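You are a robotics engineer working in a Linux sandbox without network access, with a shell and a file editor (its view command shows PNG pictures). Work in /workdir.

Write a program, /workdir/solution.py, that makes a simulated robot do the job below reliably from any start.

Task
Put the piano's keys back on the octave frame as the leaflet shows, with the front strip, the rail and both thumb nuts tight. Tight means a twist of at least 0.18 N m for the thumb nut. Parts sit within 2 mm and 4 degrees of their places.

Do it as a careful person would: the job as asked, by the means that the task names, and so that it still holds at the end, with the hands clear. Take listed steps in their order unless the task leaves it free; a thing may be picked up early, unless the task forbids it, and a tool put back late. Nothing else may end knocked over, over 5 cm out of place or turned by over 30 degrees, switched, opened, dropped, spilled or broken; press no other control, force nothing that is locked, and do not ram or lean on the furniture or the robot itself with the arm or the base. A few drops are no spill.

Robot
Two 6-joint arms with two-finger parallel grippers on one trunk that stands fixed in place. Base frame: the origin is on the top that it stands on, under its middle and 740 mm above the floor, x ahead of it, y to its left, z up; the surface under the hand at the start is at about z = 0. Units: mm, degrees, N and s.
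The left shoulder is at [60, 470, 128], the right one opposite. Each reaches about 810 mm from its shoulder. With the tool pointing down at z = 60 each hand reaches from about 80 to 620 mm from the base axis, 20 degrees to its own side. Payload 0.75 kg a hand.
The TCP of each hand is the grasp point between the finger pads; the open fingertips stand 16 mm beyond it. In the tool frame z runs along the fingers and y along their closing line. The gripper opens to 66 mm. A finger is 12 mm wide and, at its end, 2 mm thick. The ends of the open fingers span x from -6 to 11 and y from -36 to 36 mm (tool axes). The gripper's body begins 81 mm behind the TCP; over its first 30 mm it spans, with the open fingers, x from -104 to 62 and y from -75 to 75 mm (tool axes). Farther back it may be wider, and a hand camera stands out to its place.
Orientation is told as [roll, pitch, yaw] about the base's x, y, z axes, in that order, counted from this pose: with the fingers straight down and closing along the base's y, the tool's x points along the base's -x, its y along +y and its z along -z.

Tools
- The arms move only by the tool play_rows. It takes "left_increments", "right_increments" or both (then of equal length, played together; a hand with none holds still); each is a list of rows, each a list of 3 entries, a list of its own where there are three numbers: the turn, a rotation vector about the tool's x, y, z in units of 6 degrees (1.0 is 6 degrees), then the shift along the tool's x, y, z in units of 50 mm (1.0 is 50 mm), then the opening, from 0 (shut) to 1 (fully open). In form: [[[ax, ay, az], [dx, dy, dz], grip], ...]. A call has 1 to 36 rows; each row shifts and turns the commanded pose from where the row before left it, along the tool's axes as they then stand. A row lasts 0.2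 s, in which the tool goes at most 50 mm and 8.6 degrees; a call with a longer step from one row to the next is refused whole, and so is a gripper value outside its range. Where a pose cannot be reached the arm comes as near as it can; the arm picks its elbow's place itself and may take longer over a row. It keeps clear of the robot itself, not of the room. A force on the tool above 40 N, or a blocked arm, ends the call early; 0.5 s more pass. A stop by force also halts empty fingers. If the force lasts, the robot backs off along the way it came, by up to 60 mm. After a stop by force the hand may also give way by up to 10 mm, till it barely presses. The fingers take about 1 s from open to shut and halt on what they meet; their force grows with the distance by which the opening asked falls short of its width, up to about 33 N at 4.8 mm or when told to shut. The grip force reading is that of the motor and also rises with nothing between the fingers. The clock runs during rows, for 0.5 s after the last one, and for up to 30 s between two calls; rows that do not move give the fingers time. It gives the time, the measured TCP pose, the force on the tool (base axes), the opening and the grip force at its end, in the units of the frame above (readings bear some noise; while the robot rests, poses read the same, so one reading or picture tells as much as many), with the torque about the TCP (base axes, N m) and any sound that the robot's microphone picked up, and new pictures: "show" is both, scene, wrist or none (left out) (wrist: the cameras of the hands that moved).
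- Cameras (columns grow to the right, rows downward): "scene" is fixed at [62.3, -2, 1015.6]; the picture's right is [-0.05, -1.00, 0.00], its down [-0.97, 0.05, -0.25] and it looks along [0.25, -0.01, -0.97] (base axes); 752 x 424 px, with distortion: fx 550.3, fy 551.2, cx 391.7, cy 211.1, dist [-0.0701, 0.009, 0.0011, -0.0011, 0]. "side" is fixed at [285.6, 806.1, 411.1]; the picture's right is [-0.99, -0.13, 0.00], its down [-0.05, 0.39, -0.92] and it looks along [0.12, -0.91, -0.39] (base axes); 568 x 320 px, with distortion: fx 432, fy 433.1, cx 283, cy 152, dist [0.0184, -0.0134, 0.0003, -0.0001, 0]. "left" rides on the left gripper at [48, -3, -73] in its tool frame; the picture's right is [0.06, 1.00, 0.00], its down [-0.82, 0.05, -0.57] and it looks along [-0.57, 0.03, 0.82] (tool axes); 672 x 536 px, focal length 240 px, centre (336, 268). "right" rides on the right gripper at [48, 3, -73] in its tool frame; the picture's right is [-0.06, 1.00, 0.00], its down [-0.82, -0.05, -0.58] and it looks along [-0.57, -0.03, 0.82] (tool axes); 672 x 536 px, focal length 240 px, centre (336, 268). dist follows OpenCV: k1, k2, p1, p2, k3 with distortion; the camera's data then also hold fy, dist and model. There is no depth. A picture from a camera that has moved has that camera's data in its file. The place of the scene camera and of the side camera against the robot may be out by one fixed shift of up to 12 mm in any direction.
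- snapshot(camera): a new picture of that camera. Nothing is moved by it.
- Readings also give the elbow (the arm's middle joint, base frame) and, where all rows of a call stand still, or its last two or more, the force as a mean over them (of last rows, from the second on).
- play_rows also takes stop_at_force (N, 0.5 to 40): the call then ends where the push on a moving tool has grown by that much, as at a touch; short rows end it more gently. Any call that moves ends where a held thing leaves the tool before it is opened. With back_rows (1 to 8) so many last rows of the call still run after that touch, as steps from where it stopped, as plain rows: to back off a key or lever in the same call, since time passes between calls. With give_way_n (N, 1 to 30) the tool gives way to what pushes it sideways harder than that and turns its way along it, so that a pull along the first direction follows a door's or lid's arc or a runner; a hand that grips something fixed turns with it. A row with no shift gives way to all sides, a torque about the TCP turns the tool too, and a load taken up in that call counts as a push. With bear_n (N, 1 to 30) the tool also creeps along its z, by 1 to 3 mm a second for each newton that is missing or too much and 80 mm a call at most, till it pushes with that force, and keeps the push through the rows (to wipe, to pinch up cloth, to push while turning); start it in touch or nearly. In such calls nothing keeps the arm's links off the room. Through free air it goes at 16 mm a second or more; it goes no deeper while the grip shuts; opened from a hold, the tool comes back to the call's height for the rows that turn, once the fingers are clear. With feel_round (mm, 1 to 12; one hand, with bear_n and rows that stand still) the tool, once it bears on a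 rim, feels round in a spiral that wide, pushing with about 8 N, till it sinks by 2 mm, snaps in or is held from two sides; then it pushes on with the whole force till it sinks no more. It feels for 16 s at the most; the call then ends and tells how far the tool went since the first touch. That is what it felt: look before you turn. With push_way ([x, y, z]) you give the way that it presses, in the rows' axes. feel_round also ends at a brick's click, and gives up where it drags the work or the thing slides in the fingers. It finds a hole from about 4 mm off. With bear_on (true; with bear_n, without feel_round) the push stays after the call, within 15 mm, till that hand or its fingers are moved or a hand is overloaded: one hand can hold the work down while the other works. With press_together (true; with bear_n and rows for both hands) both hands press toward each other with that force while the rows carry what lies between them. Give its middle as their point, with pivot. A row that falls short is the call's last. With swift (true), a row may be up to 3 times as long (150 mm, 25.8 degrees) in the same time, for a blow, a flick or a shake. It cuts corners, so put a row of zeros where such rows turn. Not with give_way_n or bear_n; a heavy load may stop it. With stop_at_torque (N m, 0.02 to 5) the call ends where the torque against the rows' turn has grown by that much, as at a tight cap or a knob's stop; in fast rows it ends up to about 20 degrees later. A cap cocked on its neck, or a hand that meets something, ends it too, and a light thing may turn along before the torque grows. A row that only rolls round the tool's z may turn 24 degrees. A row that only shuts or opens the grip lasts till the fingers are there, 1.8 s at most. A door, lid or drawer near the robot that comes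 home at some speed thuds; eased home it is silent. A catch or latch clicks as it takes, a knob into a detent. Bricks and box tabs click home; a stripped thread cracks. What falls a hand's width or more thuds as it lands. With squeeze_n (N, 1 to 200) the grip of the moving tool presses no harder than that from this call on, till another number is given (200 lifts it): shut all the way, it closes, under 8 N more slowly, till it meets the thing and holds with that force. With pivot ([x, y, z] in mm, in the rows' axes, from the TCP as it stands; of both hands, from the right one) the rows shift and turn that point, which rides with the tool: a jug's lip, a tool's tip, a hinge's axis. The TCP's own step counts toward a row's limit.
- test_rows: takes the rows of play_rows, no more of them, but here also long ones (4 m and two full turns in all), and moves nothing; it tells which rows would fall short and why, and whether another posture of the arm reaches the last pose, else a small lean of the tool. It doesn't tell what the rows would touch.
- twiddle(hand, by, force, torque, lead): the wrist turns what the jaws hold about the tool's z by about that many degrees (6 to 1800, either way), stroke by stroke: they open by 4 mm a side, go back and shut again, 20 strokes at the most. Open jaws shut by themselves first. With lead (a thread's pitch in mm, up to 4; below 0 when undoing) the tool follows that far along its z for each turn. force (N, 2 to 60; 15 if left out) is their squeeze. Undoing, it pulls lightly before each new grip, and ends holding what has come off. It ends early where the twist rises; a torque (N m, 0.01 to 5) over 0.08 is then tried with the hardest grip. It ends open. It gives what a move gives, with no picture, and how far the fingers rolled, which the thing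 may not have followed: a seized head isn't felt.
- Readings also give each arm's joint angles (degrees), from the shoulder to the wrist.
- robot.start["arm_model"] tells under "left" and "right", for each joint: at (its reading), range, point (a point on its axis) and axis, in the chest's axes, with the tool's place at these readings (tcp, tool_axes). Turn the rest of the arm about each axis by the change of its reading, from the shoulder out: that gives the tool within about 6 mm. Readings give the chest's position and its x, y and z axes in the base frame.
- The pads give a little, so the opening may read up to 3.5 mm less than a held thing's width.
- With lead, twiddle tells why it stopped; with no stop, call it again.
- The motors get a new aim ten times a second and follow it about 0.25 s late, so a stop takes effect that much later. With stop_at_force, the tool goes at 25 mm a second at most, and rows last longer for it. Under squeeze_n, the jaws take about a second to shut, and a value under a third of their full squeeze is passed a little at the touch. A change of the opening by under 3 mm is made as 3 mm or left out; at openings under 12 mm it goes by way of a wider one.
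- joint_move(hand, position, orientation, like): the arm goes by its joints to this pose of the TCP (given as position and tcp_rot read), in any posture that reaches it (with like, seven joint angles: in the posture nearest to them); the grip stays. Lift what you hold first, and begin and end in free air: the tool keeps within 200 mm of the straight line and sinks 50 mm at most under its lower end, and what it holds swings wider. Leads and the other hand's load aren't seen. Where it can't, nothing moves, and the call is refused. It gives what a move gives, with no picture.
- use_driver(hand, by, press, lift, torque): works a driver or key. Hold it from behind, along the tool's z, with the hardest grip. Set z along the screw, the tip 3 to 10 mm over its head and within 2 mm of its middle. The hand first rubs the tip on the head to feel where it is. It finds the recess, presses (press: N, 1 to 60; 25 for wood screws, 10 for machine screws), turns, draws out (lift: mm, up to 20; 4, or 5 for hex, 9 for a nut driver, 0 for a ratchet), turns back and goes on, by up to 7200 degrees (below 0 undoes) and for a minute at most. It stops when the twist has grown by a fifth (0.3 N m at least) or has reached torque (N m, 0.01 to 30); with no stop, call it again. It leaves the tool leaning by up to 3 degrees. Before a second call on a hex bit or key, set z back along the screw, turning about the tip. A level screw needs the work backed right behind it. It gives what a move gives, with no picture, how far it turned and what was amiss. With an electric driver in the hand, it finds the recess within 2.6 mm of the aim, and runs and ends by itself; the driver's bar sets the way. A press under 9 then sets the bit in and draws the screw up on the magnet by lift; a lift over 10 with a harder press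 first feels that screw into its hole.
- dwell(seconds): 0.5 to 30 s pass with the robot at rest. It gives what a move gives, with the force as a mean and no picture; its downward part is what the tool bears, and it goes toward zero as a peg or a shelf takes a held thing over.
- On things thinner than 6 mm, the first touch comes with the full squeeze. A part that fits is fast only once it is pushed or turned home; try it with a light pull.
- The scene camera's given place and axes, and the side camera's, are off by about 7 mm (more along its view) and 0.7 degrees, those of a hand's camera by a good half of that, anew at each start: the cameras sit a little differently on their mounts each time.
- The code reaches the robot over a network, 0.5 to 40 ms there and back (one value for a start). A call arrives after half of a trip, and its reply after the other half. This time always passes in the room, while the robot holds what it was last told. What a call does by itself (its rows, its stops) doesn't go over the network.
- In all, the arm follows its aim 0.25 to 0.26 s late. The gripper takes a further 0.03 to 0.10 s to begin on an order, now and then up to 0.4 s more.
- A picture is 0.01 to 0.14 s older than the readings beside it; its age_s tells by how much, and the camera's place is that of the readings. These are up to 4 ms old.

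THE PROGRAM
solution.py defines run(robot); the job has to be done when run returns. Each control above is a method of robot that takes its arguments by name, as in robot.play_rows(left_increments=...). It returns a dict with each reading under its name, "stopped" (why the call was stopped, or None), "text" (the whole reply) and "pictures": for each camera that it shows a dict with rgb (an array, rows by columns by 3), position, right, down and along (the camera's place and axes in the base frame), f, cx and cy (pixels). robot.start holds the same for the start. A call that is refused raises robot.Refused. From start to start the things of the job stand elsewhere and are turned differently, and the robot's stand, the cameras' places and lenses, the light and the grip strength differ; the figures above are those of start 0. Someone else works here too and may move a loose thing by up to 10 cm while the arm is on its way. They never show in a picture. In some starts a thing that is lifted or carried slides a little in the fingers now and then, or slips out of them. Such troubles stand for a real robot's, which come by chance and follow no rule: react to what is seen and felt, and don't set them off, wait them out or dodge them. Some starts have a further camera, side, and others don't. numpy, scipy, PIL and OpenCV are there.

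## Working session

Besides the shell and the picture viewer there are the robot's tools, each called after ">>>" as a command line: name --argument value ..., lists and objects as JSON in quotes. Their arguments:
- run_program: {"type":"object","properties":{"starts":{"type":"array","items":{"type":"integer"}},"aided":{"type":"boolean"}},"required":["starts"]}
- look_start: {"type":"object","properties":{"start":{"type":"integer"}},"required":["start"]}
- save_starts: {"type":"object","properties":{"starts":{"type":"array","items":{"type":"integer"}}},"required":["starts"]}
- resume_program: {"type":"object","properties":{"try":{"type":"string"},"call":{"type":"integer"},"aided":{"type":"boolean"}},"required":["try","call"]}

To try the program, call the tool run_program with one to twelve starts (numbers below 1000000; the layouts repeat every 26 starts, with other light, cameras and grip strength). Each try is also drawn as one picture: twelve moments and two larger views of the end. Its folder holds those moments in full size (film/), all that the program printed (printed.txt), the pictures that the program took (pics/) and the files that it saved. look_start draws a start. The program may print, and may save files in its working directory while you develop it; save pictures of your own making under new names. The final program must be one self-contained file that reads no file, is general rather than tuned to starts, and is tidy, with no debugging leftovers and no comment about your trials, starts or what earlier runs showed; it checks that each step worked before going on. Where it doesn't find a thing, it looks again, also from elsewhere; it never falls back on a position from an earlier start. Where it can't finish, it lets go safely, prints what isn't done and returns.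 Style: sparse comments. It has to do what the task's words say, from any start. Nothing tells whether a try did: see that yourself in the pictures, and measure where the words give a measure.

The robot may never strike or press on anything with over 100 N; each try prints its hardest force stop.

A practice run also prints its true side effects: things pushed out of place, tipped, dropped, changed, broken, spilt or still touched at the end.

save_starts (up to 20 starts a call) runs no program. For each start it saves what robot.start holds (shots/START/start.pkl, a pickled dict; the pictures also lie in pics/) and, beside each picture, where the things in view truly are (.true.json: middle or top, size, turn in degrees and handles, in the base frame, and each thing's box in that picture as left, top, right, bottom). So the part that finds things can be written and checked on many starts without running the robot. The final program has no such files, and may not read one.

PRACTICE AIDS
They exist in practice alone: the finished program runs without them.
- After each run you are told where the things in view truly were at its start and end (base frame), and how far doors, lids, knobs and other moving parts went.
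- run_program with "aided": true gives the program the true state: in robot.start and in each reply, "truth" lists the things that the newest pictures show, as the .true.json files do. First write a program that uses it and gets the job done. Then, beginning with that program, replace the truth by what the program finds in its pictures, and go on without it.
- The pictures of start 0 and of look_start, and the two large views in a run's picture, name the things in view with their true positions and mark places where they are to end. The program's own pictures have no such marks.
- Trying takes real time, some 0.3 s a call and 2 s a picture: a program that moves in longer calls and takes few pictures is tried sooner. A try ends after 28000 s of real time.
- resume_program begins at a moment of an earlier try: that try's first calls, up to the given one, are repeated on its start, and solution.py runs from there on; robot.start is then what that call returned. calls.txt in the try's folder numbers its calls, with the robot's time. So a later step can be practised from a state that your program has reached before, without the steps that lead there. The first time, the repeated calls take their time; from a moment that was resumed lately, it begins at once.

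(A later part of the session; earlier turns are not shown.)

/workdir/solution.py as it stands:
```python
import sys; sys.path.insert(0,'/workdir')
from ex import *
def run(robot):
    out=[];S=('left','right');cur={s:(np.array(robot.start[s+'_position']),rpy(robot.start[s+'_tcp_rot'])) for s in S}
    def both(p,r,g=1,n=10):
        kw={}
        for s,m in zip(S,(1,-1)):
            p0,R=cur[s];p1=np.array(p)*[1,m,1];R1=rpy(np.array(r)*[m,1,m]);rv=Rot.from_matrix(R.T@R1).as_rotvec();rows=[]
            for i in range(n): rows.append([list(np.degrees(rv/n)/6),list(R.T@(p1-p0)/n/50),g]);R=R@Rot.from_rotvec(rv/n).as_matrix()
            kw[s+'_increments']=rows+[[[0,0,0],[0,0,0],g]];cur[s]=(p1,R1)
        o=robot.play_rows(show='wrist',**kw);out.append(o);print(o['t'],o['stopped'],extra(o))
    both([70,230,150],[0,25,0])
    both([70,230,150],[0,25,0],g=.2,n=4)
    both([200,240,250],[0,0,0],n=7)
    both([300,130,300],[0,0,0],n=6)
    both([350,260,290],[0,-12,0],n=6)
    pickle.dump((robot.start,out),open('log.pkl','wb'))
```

View /workdir/tmp/a.jpg

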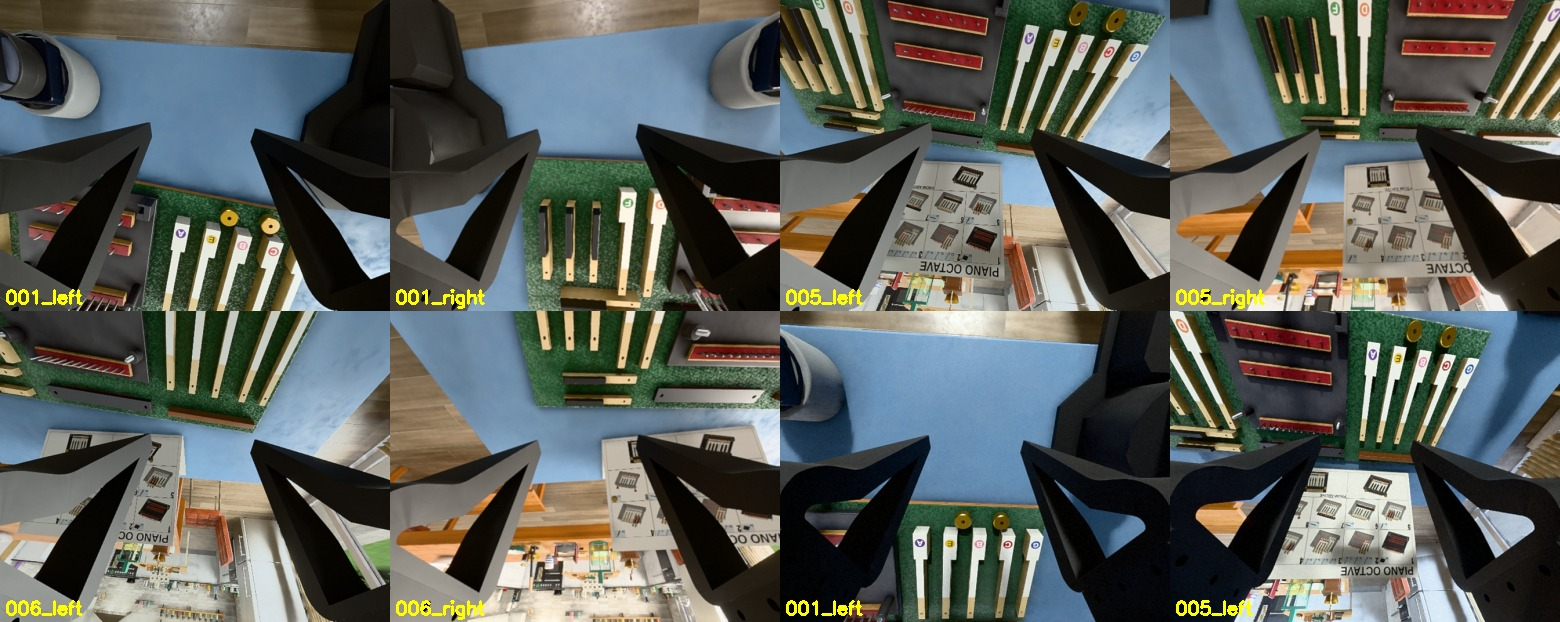

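```bash
cd /workdir; mkdir -p src
cat > src/a_geometry.py <<'E'
"""Puts a piano octave back together with two arms and their hand cameras.

A model of the frame and the parts is fitted to the edges in each picture. That
gives the parts' poses and the arms' true joint angles, and steers each part onto
its pins. Units: mm and degrees.
"""
import cv2
import numpy as np
from scipy.linalg import block_diag
from scipy.optimize import linear_sum_assignment
from scipy.spatial.transform import Rotation


class Trouble(Exception):
    """A step did not work out."""


# ---------------------------------------------------------------- poses

def pose(p=(0, 0, 0), rotation=np.eye(3)):
    T = np.eye(4)
    T[:3, :3], T[:3, 3] = rotation, p
    return T


def shift(x=0.0, y=0.0, z=0.0):
    return pose((x, y, z))


def rotvec(v):
    return Rotation.from_rotvec(v, degrees=True).as_matrix()


def turn(x=0.0, y=0.0, z=0.0):
    return pose(rotation=rotvec((x, y, z)))


def angles(rotation):
    return Rotation.from_matrix(rotation[:3, :3]).as_rotvec(degrees=True)


def heading(T):
    return np.degrees(np.arctan2(T[1, 0], T[0, 0]))


def apply(T, points):
    return np.asarray(points, float) @ T[:3, :3].T + T[:3, 3]


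def nudged(T, twist, centre):
    """T shifted, and turned about centre, along the base axes."""
    return pose(centre + twist[:3], rotvec(twist[3:])) @ pose(-centre) @ T


inv, norm = np.linalg.inv, np.linalg.norm
DOWN = turn(y=180)


# ---------------------------------------------------------------- the things

PAINTS = {
    'mat': (50, 105, 70), 'table': (105, 145, 195), 'finger': (55, 55, 58),
    'plate': (78, 74, 88), 'plate side': (45, 42, 52), 'felt': (175, 45, 60),
    'wood': (228, 195, 140), 'wood side': (140, 115, 60), 'hole': (45, 35, 20),
    'white': (232, 226, 232), 'white side': (150, 150, 150), 'black': (42, 42, 55),
    'steel': (170, 170, 180), 'brass': (175, 130, 30), 'brass side': (110, 85, 15),
    'brown': (130, 75, 45), 'brown side': (85, 45, 20),
    'C': (195, 40, 50), 'D': (235, 135, 65), 'E': (235, 200, 55), 'F': (55, 150, 80),
    'G': (55, 95, 200), 'A': (120, 65, 175), 'B': (235, 150, 190)}
PAINT = {name: i for i, name in enumerate(PAINTS)}
COLOURS = np.log(np.array(list(PAINTS.values())) + 25.0)
PLATE, WOOD, WHITE = ('plate', 'plate side'), ('wood', 'wood side'), ('white', 'white side')


class Shape:
    """Boxes (x0, x1, y0, y1, z0, z1) and upright cylinders (x, y, r, z0, z1),
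    each followed by the paints of its top and its sides."""

    def __init__(self, boxes, cylinders=()):
        self.boxes = np.sort(np.reshape([b[:6] for b in boxes], (-1, 3, 2)), axis=2)
        self.cylinders = np.reshape([c[:5] for c in cylinders], (-1, 5))
        self.paints = np.array([[PAINT[p] for p in s[-2:]] for s in (*boxes, *cylinders)])
        points, ways = [], []
        for box in self.boxes:
            for axis in range(3):
                count = int(np.ptp(box[axis]) / 1.2) + 1
                lines = [box[0], box[1], box[2]]
                lines[axis] = np.linspace(*box[axis], 2 * count + 1)[1::2]
                grid = np.stack(np.meshgrid(*lines, indexing='ij'), -1)
                points.append(np.moveaxis(grid, axis, 2).reshape(-1, 3))
                ways.append(np.tile(np.eye(3)[axis], (4 * count, 1)))
        for x, y, r, *levels in self.cylinders:
            a = np.linspace(0, 2 * np.pi, int(5 * r) + 2, endpoint=False)
            for z in levels:
                points.append(np.c_[x + r * np.cos(a), y + r * np.sin(a), z + 0 * a])
                ways.append(np.c_[-np.sin(a), np.cos(a), 0 * a])
        self.points, self.ways = np.vstack(points), np.vstack(ways)
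        self.lots = np.arange(len(self.points)) * 0.618034 % 1
        self.low, self.high = self.points.min(0), self.points.max(0)
        self.centre = (self.low + self.high) / 2

    def cast(self, eye, rays):
        """Depth and paint of what each ray meets."""
        depth, paint = np.full(len(rays), np.inf), np.zeros(len(rays), int)
        rays = np.where(abs(rays) < 1e-9, 1e-9, rays)
        a, b = (self.low - 0.2 - eye) / rays, (self.high + 0.2 - eye) / rays
        near = np.minimum(a, b).max(1) < np.maximum(a, b).min(1)
        if not near.any():
            return depth, paint
        d = rays[near].T
        a, b = ((self.boxes[..., k] - eye)[..., None] / d for k in (0, 1))
        enter, leave = np.minimum(a, b), np.maximum(a, b).min(1)
        x, y, r, z0, z1 = (self.cylinders - [*eye[:2], 0, eye[2], eye[2]]).T[..., None]
        slope, middle = d[0] ** 2 + d[1] ** 2, d[0] * x + d[1] * y
        half = np.sqrt(np.maximum(middle ** 2 - slope * (x * x + y * y - r * r), 0))
        wall = np.vstack([enter[:, :2].max(1), (middle - half) / slope])
        lid = np.vstack([enter[:, 2], np.minimum(z0 / d[2], z1 / d[2])])
        leave = np.vstack([leave, np.minimum((middle + half) / slope, np.maximum(z0 / d[2], z1 / d[2]))])
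        hit = np.maximum(wall, lid)
        hit[(hit >= leave) | (hit < 0)] = np.inf
        first = hit.argmin(0), np.arange(d.shape[1])
        depth[near] = hit[first]
        paint[near] = self.paints[first[0], (wall[first] > lid[first]).astype(int)]
        return depth, paint


# Frame coordinates: x to the back, y to the left, z from the table.
MAT_TOP, PLATE_TOP, FELT_TOP, BACK_PIN_TOP, FRONT_PIN_TOP = 12.0, 26.2, 36.0, 62.5, 46.0
BLOCK_TOP, POST_TOP, STUD_TOP = 47.7, 57.0, 83.0
BACK_PINS_X, STUD_X, STUD_Y, SLOT_X = 93.5, 66.5, 104.0, -103.0
NOTES = 'C', 'C#', 'D', 'D#', 'E', 'F', 'F#', 'G', 'G#', 'A', 'A#', 'B'
PIN_Y = dict(zip(NOTES, [75.2 - 14.1 * i for i in range(5)] + [5.04 - 13.43 * i for i in range(7)]))
WHITES = 'CDEFGAB'
HEAD_Y = {note: (3 - i) * 23.5 - PIN_Y[note] for i, note in enumerate(WHITES)}
DOT_X = -166.0


def frame_shape():
    boxes = [(-113.3, 114, -117.5, 117.5, MAT_TOP, PLATE_TOP, *PLATE)]
    cylinders = []
    for x in (-71.4, -16.4, BACK_PINS_X):
        boxes += [(x - 11, x + 11, -86, 86, PLATE_TOP, 33.8, *WOOD),
                  (x - 8.75, x + 8.75, -84.8, 84.8, 33.8, FELT_TOP, 'felt', 'felt')]
    for s in (-1, 1):
        boxes += [(x0, x1, s * y0, s * y1, PLATE_TOP, BLOCK_TOP, *PLATE) for x0, x1, y0, y1 in
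                  ((-113.2, -88.3, 107, 116.6), (-113.2, -110, 96.4, 107), (-96, -88.3, 96.4, 107))]
        cylinders += [(STUD_X, s * STUD_Y, 8.7, PLATE_TOP, POST_TOP, *PLATE),
                      (STUD_X, s * STUD_Y, 3, POST_TOP, STUD_TOP, 'steel', 'steel')]
    return Shape(boxes, cylinders)


def white_shape(note):
    """Like every key, with its origin under the hole for the back pin."""
    y, w = HEAD_Y[note], 6.6 if note in 'CDE' else 6.3
    return Shape([(-185, -134.7, y - 11.3, y + 11.3, 0, 18.2, *WOOD),
                  (-134.7, 15, -w, w, 0, 18.2, *WOOD),
                  (-186, -134.7, y - 11.3, y + 11.3, 18.2, 19.8, *WHITE),
                  (-134.7, -44.9, -w, w, 18.2, 19.8, *WHITE)],
                 [(0, 0, 2.4, 18, 18.22, 'hole', 'hole'), (DOT_X, y, 8, 19.6, 19.82, note, note)])


SHAPES = {note: white_shape(note) for note in WHITES}
SHAPES.update(
    frame=frame_shape(),
    black=Shape([(-133.3, 15, -6.2, 6.2, 0, 18.2, *WOOD),
                 (-131.9, -47.2, -5.3, 5.3, 18.2, 31.6, 'black', 'black')],
                [(0, 0, 2.4, 18, 18.22, 'hole', 'hole')]),
    strip=Shape([(-106, 106, -5.8, 5.8, 0, 26, 'brown', 'brown side')]),
    rail=Shape([(-116, 116, -14, 14, 2, 14, *PLATE)],
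               [(x, 0, 3.4, 13.8, 14.02, 'hole', 'hole') for x in (-STUD_Y, STUD_Y)]),
    nut=Shape([], [(0, 0, 14, 0, 17.8, 'brass', 'brass side'), (0, 0, 3, 17.6, 17.82, 'hole', 'hole')]))


class Part:
    def __init__(self, kind, place):
        self.kind, self.shape = kind, SHAPES[kind]
        self.place = place      # its pose in the base, or in its carrier
        self.carrier = None     # an arm or the frame

    @property
    def pose(self):
        return self.place if self.carrier is None else self.carrier.pose @ self.place

    @property
    def centre(self):
        return apply(self.pose, self.shape.centre)

    def attach(self, carrier):
        T = self.pose
        self.carrier = carrier
        self.place = T if carrier is None else inv(carrier.pose) @ T


E
cat > src/b_arm.py <<'E'
# ---------------------------------------------------------------- the arms

FINGER_TIP = 16.0
JOINTS = [0, 1, 3, 4, 5, 6]


def camera_pose(picture):
    axes = np.array([picture['right'], picture['down'], picture['along']]).T
    return pose(picture['position'], Rotation.from_matrix(axes).as_matrix())


class Arm:
    """One arm. Poses are true ones: those of the joint readings plus their offsets."""

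    def __init__(self, robot, side):
        self.robot, self.side = robot, side
        self.sign = 1 if side == 'left' else -1
        start = robot.start
        model = start['arm_model'][side]
        self.chest = pose(start['chest position'], np.array(start['chest axes']).T)
        self.axes, self.pivots, self.zero, self.limits = (
            np.array(model[key], float)[JOINTS] for key in ('axis', 'point', 'at', 'range'))
        self.axes /= norm(self.axes, axis=1, keepdims=True)
        self.home = pose(model['tcp'], Rotation.from_matrix(np.array(model['tool_axes']).T).as_matrix())
        self.offset = np.zeros(6)
        self.read(start)
        self.command = self.q.copy()
        self.opening = 1.0
        self.read_mount = inv(self.forward(self.q)[0]) @ camera_pose(start['pictures'][side])
        self.mount = self.read_mount
        self.last_seen = self.pose
        self.band = np.array([0.2, 0.5, 0.4, 0.15, 0.15, 0.15])
        self.slack, self.sag = np.zeros(6), np.zeros(6)

    def forward(self, q):
        """The tool's pose, and its shift and turn for a degree of each joint."""
        T, axes, pivots = self.chest, [], []
        for axis, pivot, R in zip(self.axes, self.pivots, rotvec(self.axes * (q - self.zero)[:, None])):
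            axes.append(T[:3, :3] @ axis)
            pivots.append(apply(T, pivot))
            T = T @ pose(pivot - R @ pivot, R)
        T = T @ self.home
        return T, np.c_[np.radians(np.cross(axes, T[:3, 3] - pivots)), axes].T

    def inverse(self, goal, q):
        q = np.array(q, float)
        for _ in range(40):
            T, J = self.forward(q)
            step = np.linalg.solve(J, np.r_[goal[:3, 3] - T[:3, 3], angles(goal @ inv(T))])
            size = abs(step).max()
            q += step * min(1, 15 / max(size, 1e-9))
            if size < 1e-3:
                return q
        return None

    def read(self, reply):
        R = Rotation.from_euler('xyz', reply[self.side + '_tcp_rot'], degrees=True).as_matrix()
        q = np.array(reply[self.side + '_joint angles'])[JOINTS]
        fine = self.inverse(pose(reply[self.side + '_position'], R) @ DOWN, q)
        self.q = q if fine is None else fine
        self.gap = reply[self.side + '_finger_gap']

    @property
    def pose(self):
        return self.forward(self.q + self.offset)[0]


E
cat > src/c_view.py <<'E'
# ---------------------------------------------------------------- pictures

# The outline of a finger as its camera sees it: (x, y beyond the pad, z) in the tool's axes.
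FINGER = np.array([(-45, 0, -55), (-6, 0, 16), (6, 0, 16), (17, 20, -30), (22, 300, -45), (-20, 300, -72)], float)


class View:
    def __init__(self, arm, picture):
        self.arm = arm
        q = arm.inverse(camera_pose(picture) @ inv(arm.read_mount), arm.q)
        if q is not None:
            arm.q = q
        self.T = arm.pose @ arm.mount
        self.f, self.middle = picture['f'], np.array([picture['cx'] - 0.5, picture['cy'] + 0.2])
        rgb = picture['rgb'].astype(np.float32)
        self.size = np.array(rgb.shape[1::-1])
        self.log = np.log(cv2.GaussianBlur(rgb, (0, 0), 0.7) + 25)
        self.light = cv2.GaussianBlur((rgb / 255) ** 1.5, (0, 0), 0.7)
        self.gap = arm.gap
        self.mask_fingers()

    def fingers(self):
        return [(FINGER + [0, self.gap / 2, 0]) * [1, s, 1] for s in (-1, 1)]

    def mask_fingers(self):
        mask = np.zeros(self.size[::-1], np.uint8)
        for finger in self.fingers():
            outline = self.project(finger, self.arm.mount)[0].astype(np.int32)
            cv2.fillPoly(mask, [outline], 1)
        mask[[0, -1]] = mask[:, [0, -1]] = 1
        self.clear = cv2.dilate(mask, np.ones((7, 7), np.uint8)) == 0

    def project(self, points, T=None):
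        c = apply(inv(self.T if T is None else T), points)
        return self.middle + self.f * c[:, :2] / np.maximum(c[:, 2:], 1), c[:, 2]

    def shows(self, uv):
        x, y = np.clip(uv, 0, self.size - 1).astype(int).T
        return self.clear[y, x]

    def rays(self, uv):
        return np.c_[(uv - self.middle) / self.f, np.ones(len(uv))] @ self.T[:3, :3].T

    def outline(self, points, ways, T=None):
        """Pixels, edge normals, depths, pixels per mm, and how a point's shift moves its edge."""
        T = self.T if T is None else T
        uv, depth = self.project(points, T)
        along = (self.project(points + 0.1 * ways, T)[0] - uv) / 0.1
        scale = norm(along, axis=1) + 1e-9
        normal = along[:, ::-1] * [1, -1] / scale[:, None]
        slope = np.c_[self.f * normal, -(normal * (uv - self.middle)).sum(1)] @ T[:3, :3].T
        return uv, normal, depth, scale, slope / np.maximum(depth, 1)[:, None]

    def find_edges(self, uv, normal, paint_a, paint_b, reach):
        """How far along its normal each edge from paint b to paint a lies, and how clear it is."""
        steps = np.arange(-reach - 1.5, reach + 1.6, 0.5)
        spots = (uv[:, None] + steps[:, None] * normal[:, None]
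                 + np.array([-1.5, 0, 1.5])[:, None, None, None] * (normal[:, ::-1] * [1, -1])[:, None])
        spots = spots.reshape(3 * len(uv), -1, 2).astype(np.float32)

        def gradient(image):
            values = cv2.remap(image, spots, None, cv2.INTER_LINEAR, borderMode=cv2.BORDER_REPLICATE)
            values = values.reshape(3, len(uv), -1, 3).mean(0)
            return values[:, 2:] - values[:, :-2]

        steps, each = steps[1:-1], np.arange(len(uv))
        hue = np.eye(3) - 0.7 / 3
        seen, expected = gradient(self.log) @ hue, (COLOURS[paint_a] - COLOURS[paint_b]) @ hue
        score = np.einsum('nkc,nc->nk', seen, expected / norm(expected, axis=1, keepdims=True))
        score *= np.maximum(score, 0) / (norm(seen, axis=2) + 1e-4)
        k = (score * np.exp(-0.5 * (steps / reach) ** 2))[:, 2:-2].argmax(1) + 2
        strength = score[each, k]
        seen = gradient(self.light)
        peak = np.einsum('nkc,nc->nk', seen, seen[each, k])
        for _ in range(2):
            k = k + (peak[each, k + 1] > peak[each, k]) - (peak[each, k - 1] > peak[each, k])
            k = np.clip(k, 1, len(steps) - 2)
        a, b, c = (peak[each, k + i] for i in (-1, 0, 1))
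        found = steps[k] + 0.5 * np.clip(0.5 * (a - c) / np.minimum(a - 2 * b + c, -1e-12), -1, 1)
        return found, np.clip((strength - 0.015) / 0.06, 0, 1)


def solve_edges(J, found, weight, prior, sofar, reach):
    """Robust least squares for the step that moves the model's edges onto the found ones."""
    step = np.zeros(J.shape[1])
    noise = max(1.2, reach / 2)
    for i in range(7):
        width = max(0.5, reach / 1.5 / 1.3 ** i)
        w = weight / (1 + ((found - J @ step) / width) ** 2) ** 2 / noise ** 2
        information = J.T @ (J * w[:, None]) + prior
        step = np.linalg.solve(information, J.T @ (w * found) - prior @ sofar)
    return step, information, (abs(found - J @ step) < 1) * (weight > 0.1)


def twist_columns(slope, points, centre):
    return np.c_[slope, np.radians(np.cross(points - centre, slope))]


E
cat > build.sh <<'E'
#!/bin/sh
cat /workdir/src/[a-z]_*.py > /workdir/piano.py
E
chmod +x build.sh; ./build.sh
cat > dev/fing.py <<'E'
import sys,pickle,glob,types;sys.path.insert(0,'/workdir')
from piano import *
from scipy.optimize import least_squares
np.set_printoptions(precision=2,suppress=True,linewidth=200)
V=[]
for f in sorted(glob.glob('runs/011_*/log.pkl')):
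    st,out=pickle.load(open(f,'rb'))
    for s in('left','right'):
        a=Arm(types.SimpleNamespace(start=st),s);vs=[]
        for o in out[:2]: a.read(o);vs.append(View(a,o['pictures'][s]))
        V.append(vs)
print(st['arm_model']['left']['range'],V[0][0].arm.mount,V[1][0].arm.mount)
# params: A(x,y,z) tip near corner, B tip far corner, U(x,y) at z=-12, W(x,y) at z=-12
p=np.array([6,0,16,-6,0,16,12,12,-22,0.]);M=np.zeros((len(V),6))
def segs(p,g):
    A,B,U,W=p[:3],p[3:6],np.r_[p[6:8],-12],np.r_[p[8:10],-12];P=[];D=[];S=[]
    for s in(-1,1):
        for k,(a,b,n,t0,t1) in enumerate(((A,U,14,.15,.85),(A,B,4,.25,.75),(B,W,8,.12,.6))):
            t=np.linspace(t0,t1,n)[:,None];P.append((a+t*(b-a)+[0,g/2,0])*[1,s,1]);D.append(np.tile((b-a)*[1,s,1]/norm(b-a)*s*(1 if k==0 else -1),(n,1)))
    return np.vstack(P),np.vstack(D)
def mount(v,m): return nudged(v.arm.read_mount,m,v.arm.read_mount[:3,3])
for R in(14,14,10,6,4,3,2):
    obs=[]
    for i,vs in enumerate(V):
        for v in vs:
            P,D=segs(p,v.gap);uv,n,_,_,_=v.outline(P,D,mount(v,M[i]))
            d,w=v.find_edges(uv,n,np.full(len(P),PAINT['table']),np.full(len(P),PAINT['finger']),R);obs.append((i,v,uv+d[:,None]*n,n,w))
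    def res(x):
        m=x[10:].reshape(-1,6)
        return np.r_[np.concatenate([((v.project(segs(x[:10],v.gap)[0],mount(v,m[i]))[0]-q)*n).sum(1)*w for i,v,q,n,w in obs]),(m/[2.5,2.5,2.5,.3,.3,.3]).ravel()*.3,(x[:10]-p)*.02]
    s=least_squares(res,np.r_[p,M.ravel()],loss='soft_l1',f_scale=R/5,max_nfev=8);p=s.x[:10];M=s.x[10:].reshape(-1,6)
    print(R,p,np.median(abs(s.fun)),np.mean([o[4].mean() for o in obs]))
print(M);print(M.mean(0),M.std(0));pickle.dump((p,M),open('tmp/fing.pkl','wb'))
ims=[]
for i,v,q,n,w in obs[:8]:
    im=cv2.resize((np.exp(v.log)-25)[200:300,190:480,::-1].clip(0,255).astype('u1'),None,fx=2.5,fy=2.5)
    for u in v.project(segs(p,v.gap)[0],mount(v,M[i]))[0]: cv2.circle(im,tuple(((u-[190,200]+.5)*2.5).astype(int)),1,(0,255,255),-1)
    ims.append(im)
cv2.imwrite('tmp/a.jpg',np.vstack([np.hstack(ims[i:i+2]) for i in(0,2,4,6)]))
E
python dev/fing.py
```

```text
[[-175.0, 175.0], [-104.0, 70.0], [0.0, 0.0], [2.0, 178.0], [-175.0, 175.0], [-105.0, 126.0], [-175.0, 175.0]] [[  0.06  -0.82  -0.58  47.68]
 [  1.     0.05   0.03  -2.97]
 [ -0.    -0.58   0.82 -72.1 ]
 [  0.     0.     0.     1.  ]] [[ -0.06  -0.82  -0.57  47.2 ]
 [  1.    -0.05  -0.03   4.39]
 [  0.    -0.58   0.82 -73.13]
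 [  0.     0.     0.     1.  ]]
14 [  7.62  -0.41  16.9   -4.67   1.94  15.29  12.9   13.12 -20.92   4.5 ] 0.7015873681477476 0.7767998684877196
14 [  9.58  -0.04  19.26   2.23  -0.71  18.91  14.39  16.5  -19.86   6.83] 0.2899894373568276 0.9505263147019255
10 [  9.63   0.13  18.43  -0.12  -0.34  17.75  14.75  15.72 -16.9    5.88] 0.18546684347739806 0.9311297643987032
6 [  9.29   0.29  16.18  -0.35  -0.29  14.29  14.52  13.49 -13.93   4.46] 0.1440502491526146 0.9229796470086362
4 [  9.45   0.25  15.73  -0.45  -0.17  14.32  14.33  13.93 -11.2    3.1 ] 0.09346971089382897 0.9294926842213886
3 [  9.64   0.21  15.6   -0.42  -0.09  14.58  14.37  14.16 -10.39   2.71] 0.08526405296998765 0.9232188388417017
2 [  9.8    0.2   15.6   -0.24  -0.1   14.56  14.52  14.19 -10.27   2.72] 0.07984134470727224 0.9174283202873257
[[-1.68  0.59 -1.64  0.42  0.44 -0.16]
 [ 2.51 -3.39  3.7   0.02  0.4   0.01]
 [ 0.35 -0.11 25.88 -0.58 -0.61  0.35]
 [-1.9   0.13  4.98  0.04 -0.29  0.23]
 [-2.06 -2.26 -1.26  0.39 -0.26  0.13]
 [ 5.27  6.2  -0.06  0.09 -0.1   0.33]
 [-3.29 -4.62  4.41 -0.06  0.06 -0.04]
 [ 0.45 -3.    2.18  0.26 -0.   -0.15]
 [-3.08 -0.4  -0.27  0.32 -0.11  0.27]
 [ 1.73  0.63 -2.13 -0.08  0.14 -0.22]
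 [ 0.3  -2.21  6.34  0.34 -0.14 -0.44]
 [-1.48 -4.44 -4.32 -0.16  0.14 -0.2 ]
 [ 3.04 -1.74 -7.93 -0.21 -0.14 -0.08]
 [ 5.98  1.67 -3.52 -0.29  0.05  0.39]
 [ 0.77 -0.05 -3.88  0.21 -0.08  0.4 ]
 [-3.81  2.55 -2.15 -0.5   0.79 -0.37]]
[ 0.19 -0.65  1.27  0.01  0.02  0.03] [2.85 2.7  7.37 0.3  0.32 0.27]
```

View /workdir/tmp/a.jpg

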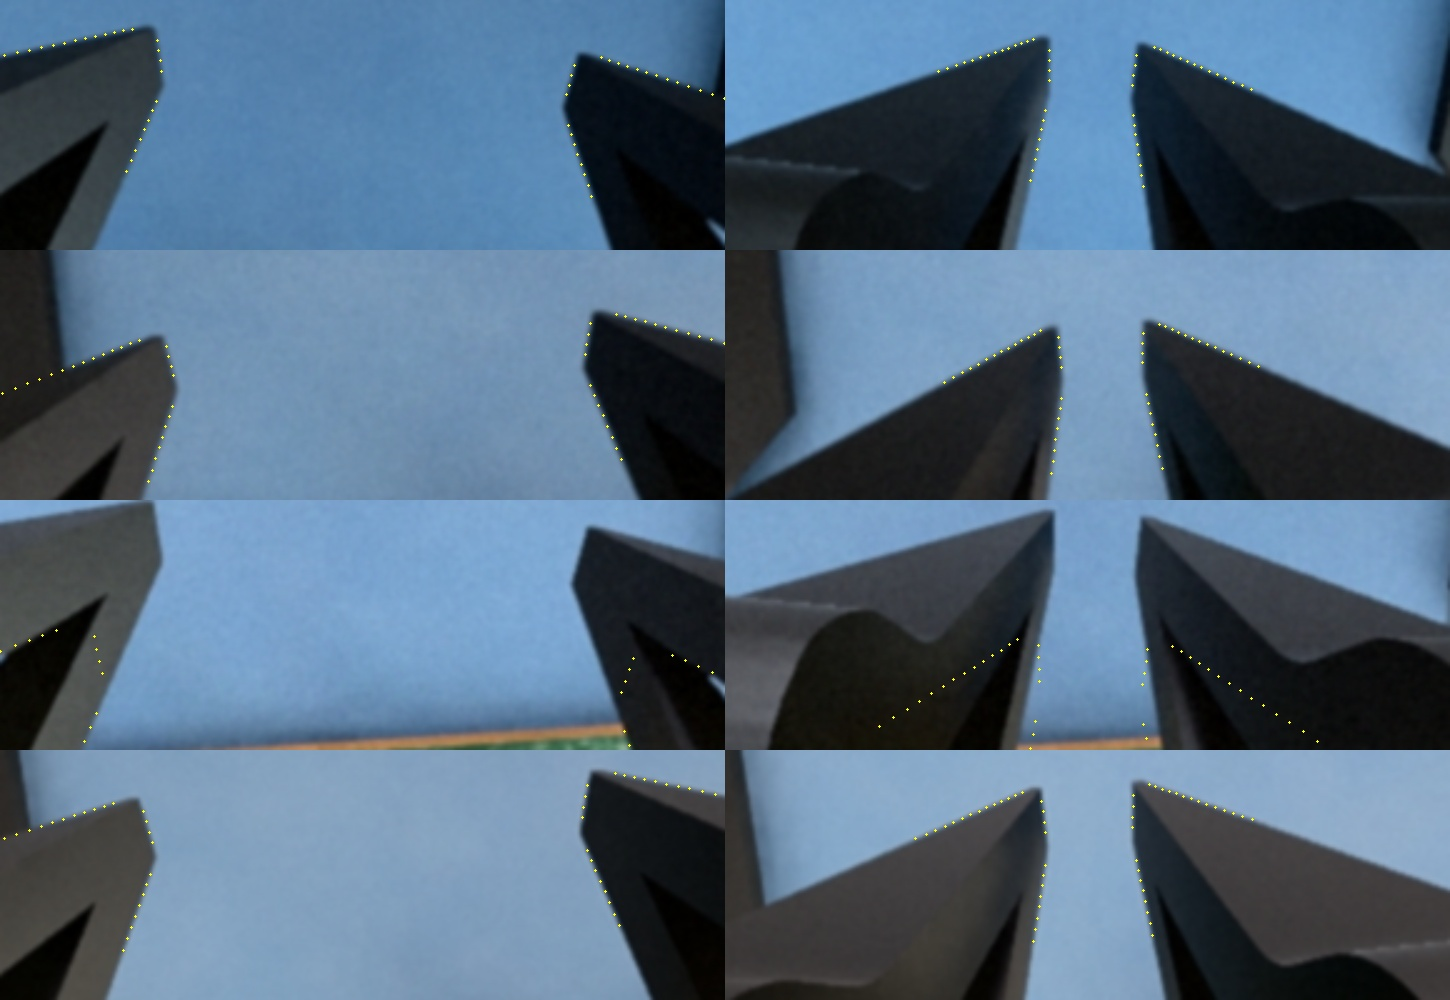

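```bash
cd /workdir; python - <<'E'
s=open('dev/fing.py').read()
s=s.replace("p=np.array([6,0,16,-6,0,16,12,12,-22,0.])","p=np.array([9.8,.2,15.6,-.24,-.1,14.56,14.5,14.2,-10.3,2.7])")
s=s.replace("for R in(14,14,10,6,4,3,2):","""for i,vs in enumerate(V):
    v=vs[0];P,D=segs(p,v.gap);blue=v.log[...,2]-.7*v.log[...,0];best=-9
    for m in np.stack(np.meshgrid(*[np.arange(-10,10.1,1.25)]*3),-1).reshape(-1,3):
        uv,n,*_=v.outline(P,D,shift(*m)@v.arm.read_mount);a=np.round(uv+3*n).astype(int);b=np.round(uv-3*n).astype(int)
        sc=(blue[a[:,1],a[:,0]]-blue[b[:,1],b[:,0]]).mean()
        if sc>best: best=sc;M[i,:3]=m
for R in(5,4,3,2,2):""")
s=s.replace("print(M);","print(np.c_[M,[mount(v[0],m)[:3,3] for v,m in zip(V,M)],[v[0].arm.read_mount[:3,3] for v in V],[v[1].gap for v in V]]);")
s=s[:s.index('ims=[]')]
open('dev/fing.py','w').write(s)
E
python dev/fing.py | tail -23
```

```text
 [  0.     0.     0.     1.  ]]
5 [  9.91   0.22  16.5   -0.02  -0.14  15.25  14.87  14.53 -10.86   3.03] 0.09143219116012624 0.9544600340848699
4 [  9.97   0.2   16.12   0.01  -0.13  14.96  14.83  14.42 -10.64   2.95] 0.08682431399393559 0.9549480514303168
3 [ 10.03   0.19  16.18   0.03  -0.11  15.13  14.88  14.5  -10.34   2.81] 0.08451007508943194 0.955139731519884
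2 [ 10.11   0.19  16.26   0.1   -0.11  15.25  14.97  14.56 -10.26   2.81] 0.08126530206655921 0.9534382757673499
2 [ 10.11   0.19  16.28   0.11  -0.11  15.25  14.97  14.54 -10.28   2.81] 0.08040137556740562 0.9530109871341405
[[ -1.28   0.56  -0.87   0.41   0.37  -0.17  46.4   -2.41 -72.97  47.68  -2.97 -72.1   13.6 ]
 [  2.84  -3.38   4.43   0.02   0.38   0.01  50.03   1.01 -68.69  47.2    4.39 -73.13  13.  ]
 [ -5.24   0.09  -1.     0.17   0.23   0.03  42.33  -3.05 -73.21  47.58  -3.15 -72.21  13.2 ]
 [ -1.52   0.13   5.75   0.05  -0.36   0.23  44.47   2.77 -67.64  45.99   2.63 -73.39  13.4 ]
 [ -1.71  -2.28  -0.5    0.39  -0.29   0.13  45.68  -5.43 -72.82  47.39  -3.16 -72.32  13.5 ]
 [  5.59   6.21   0.67   0.1   -0.12   0.33  51.83   8.62 -72.7   46.24   2.42 -73.37  13.  ]
 [ -2.95  -4.65   5.15  -0.08   0.03  -0.05  44.38  -7.47 -67.07  47.33  -2.83 -72.22  13.2 ]
 [  0.79  -2.99   2.93   0.27  -0.03  -0.15  47.02   1.02 -70.38  46.23   4.01 -73.31  12.8 ]
 [ -2.69  -0.4    0.48   0.32  -0.17   0.27  45.29  -3.37 -72.02  47.99  -2.96 -72.5   13.5 ]
 [  2.07   0.66  -1.38  -0.07   0.11  -0.22  50.95   2.67 -74.72  48.88   2.01 -73.34  13.5 ]
 [  0.65  -2.23   7.08   0.33  -0.17  -0.44  48.4   -5.01 -65.59  47.75  -2.78 -72.67  13.1 ]
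 [ -1.07  -4.39  -3.54  -0.14   0.06  -0.18  47.51  -1.06 -76.81  48.58   3.33 -73.27  13.3 ]
 [  3.46  -1.76  -7.14  -0.22  -0.22  -0.08  51.26  -4.24 -79.63  47.8   -2.48 -72.49  12.9 ]
 [  6.37   1.7   -2.72  -0.27  -0.02   0.39  55.14   5.16 -75.78  48.77   3.46 -73.06  13.7 ]
 [  1.14  -0.05  -3.11   0.21  -0.13   0.4   49.23  -2.93 -75.4   48.09  -2.89 -72.3   12.8 ]
 [ -3.44   2.59  -1.4   -0.48   0.74  -0.36  44.8    4.39 -74.49  48.24   1.8  -73.09  13.1 ]]
[ 0.19 -0.64  0.3   0.06  0.03  0.01] [3.17 2.71 3.74 0.25 0.28 0.25]
```

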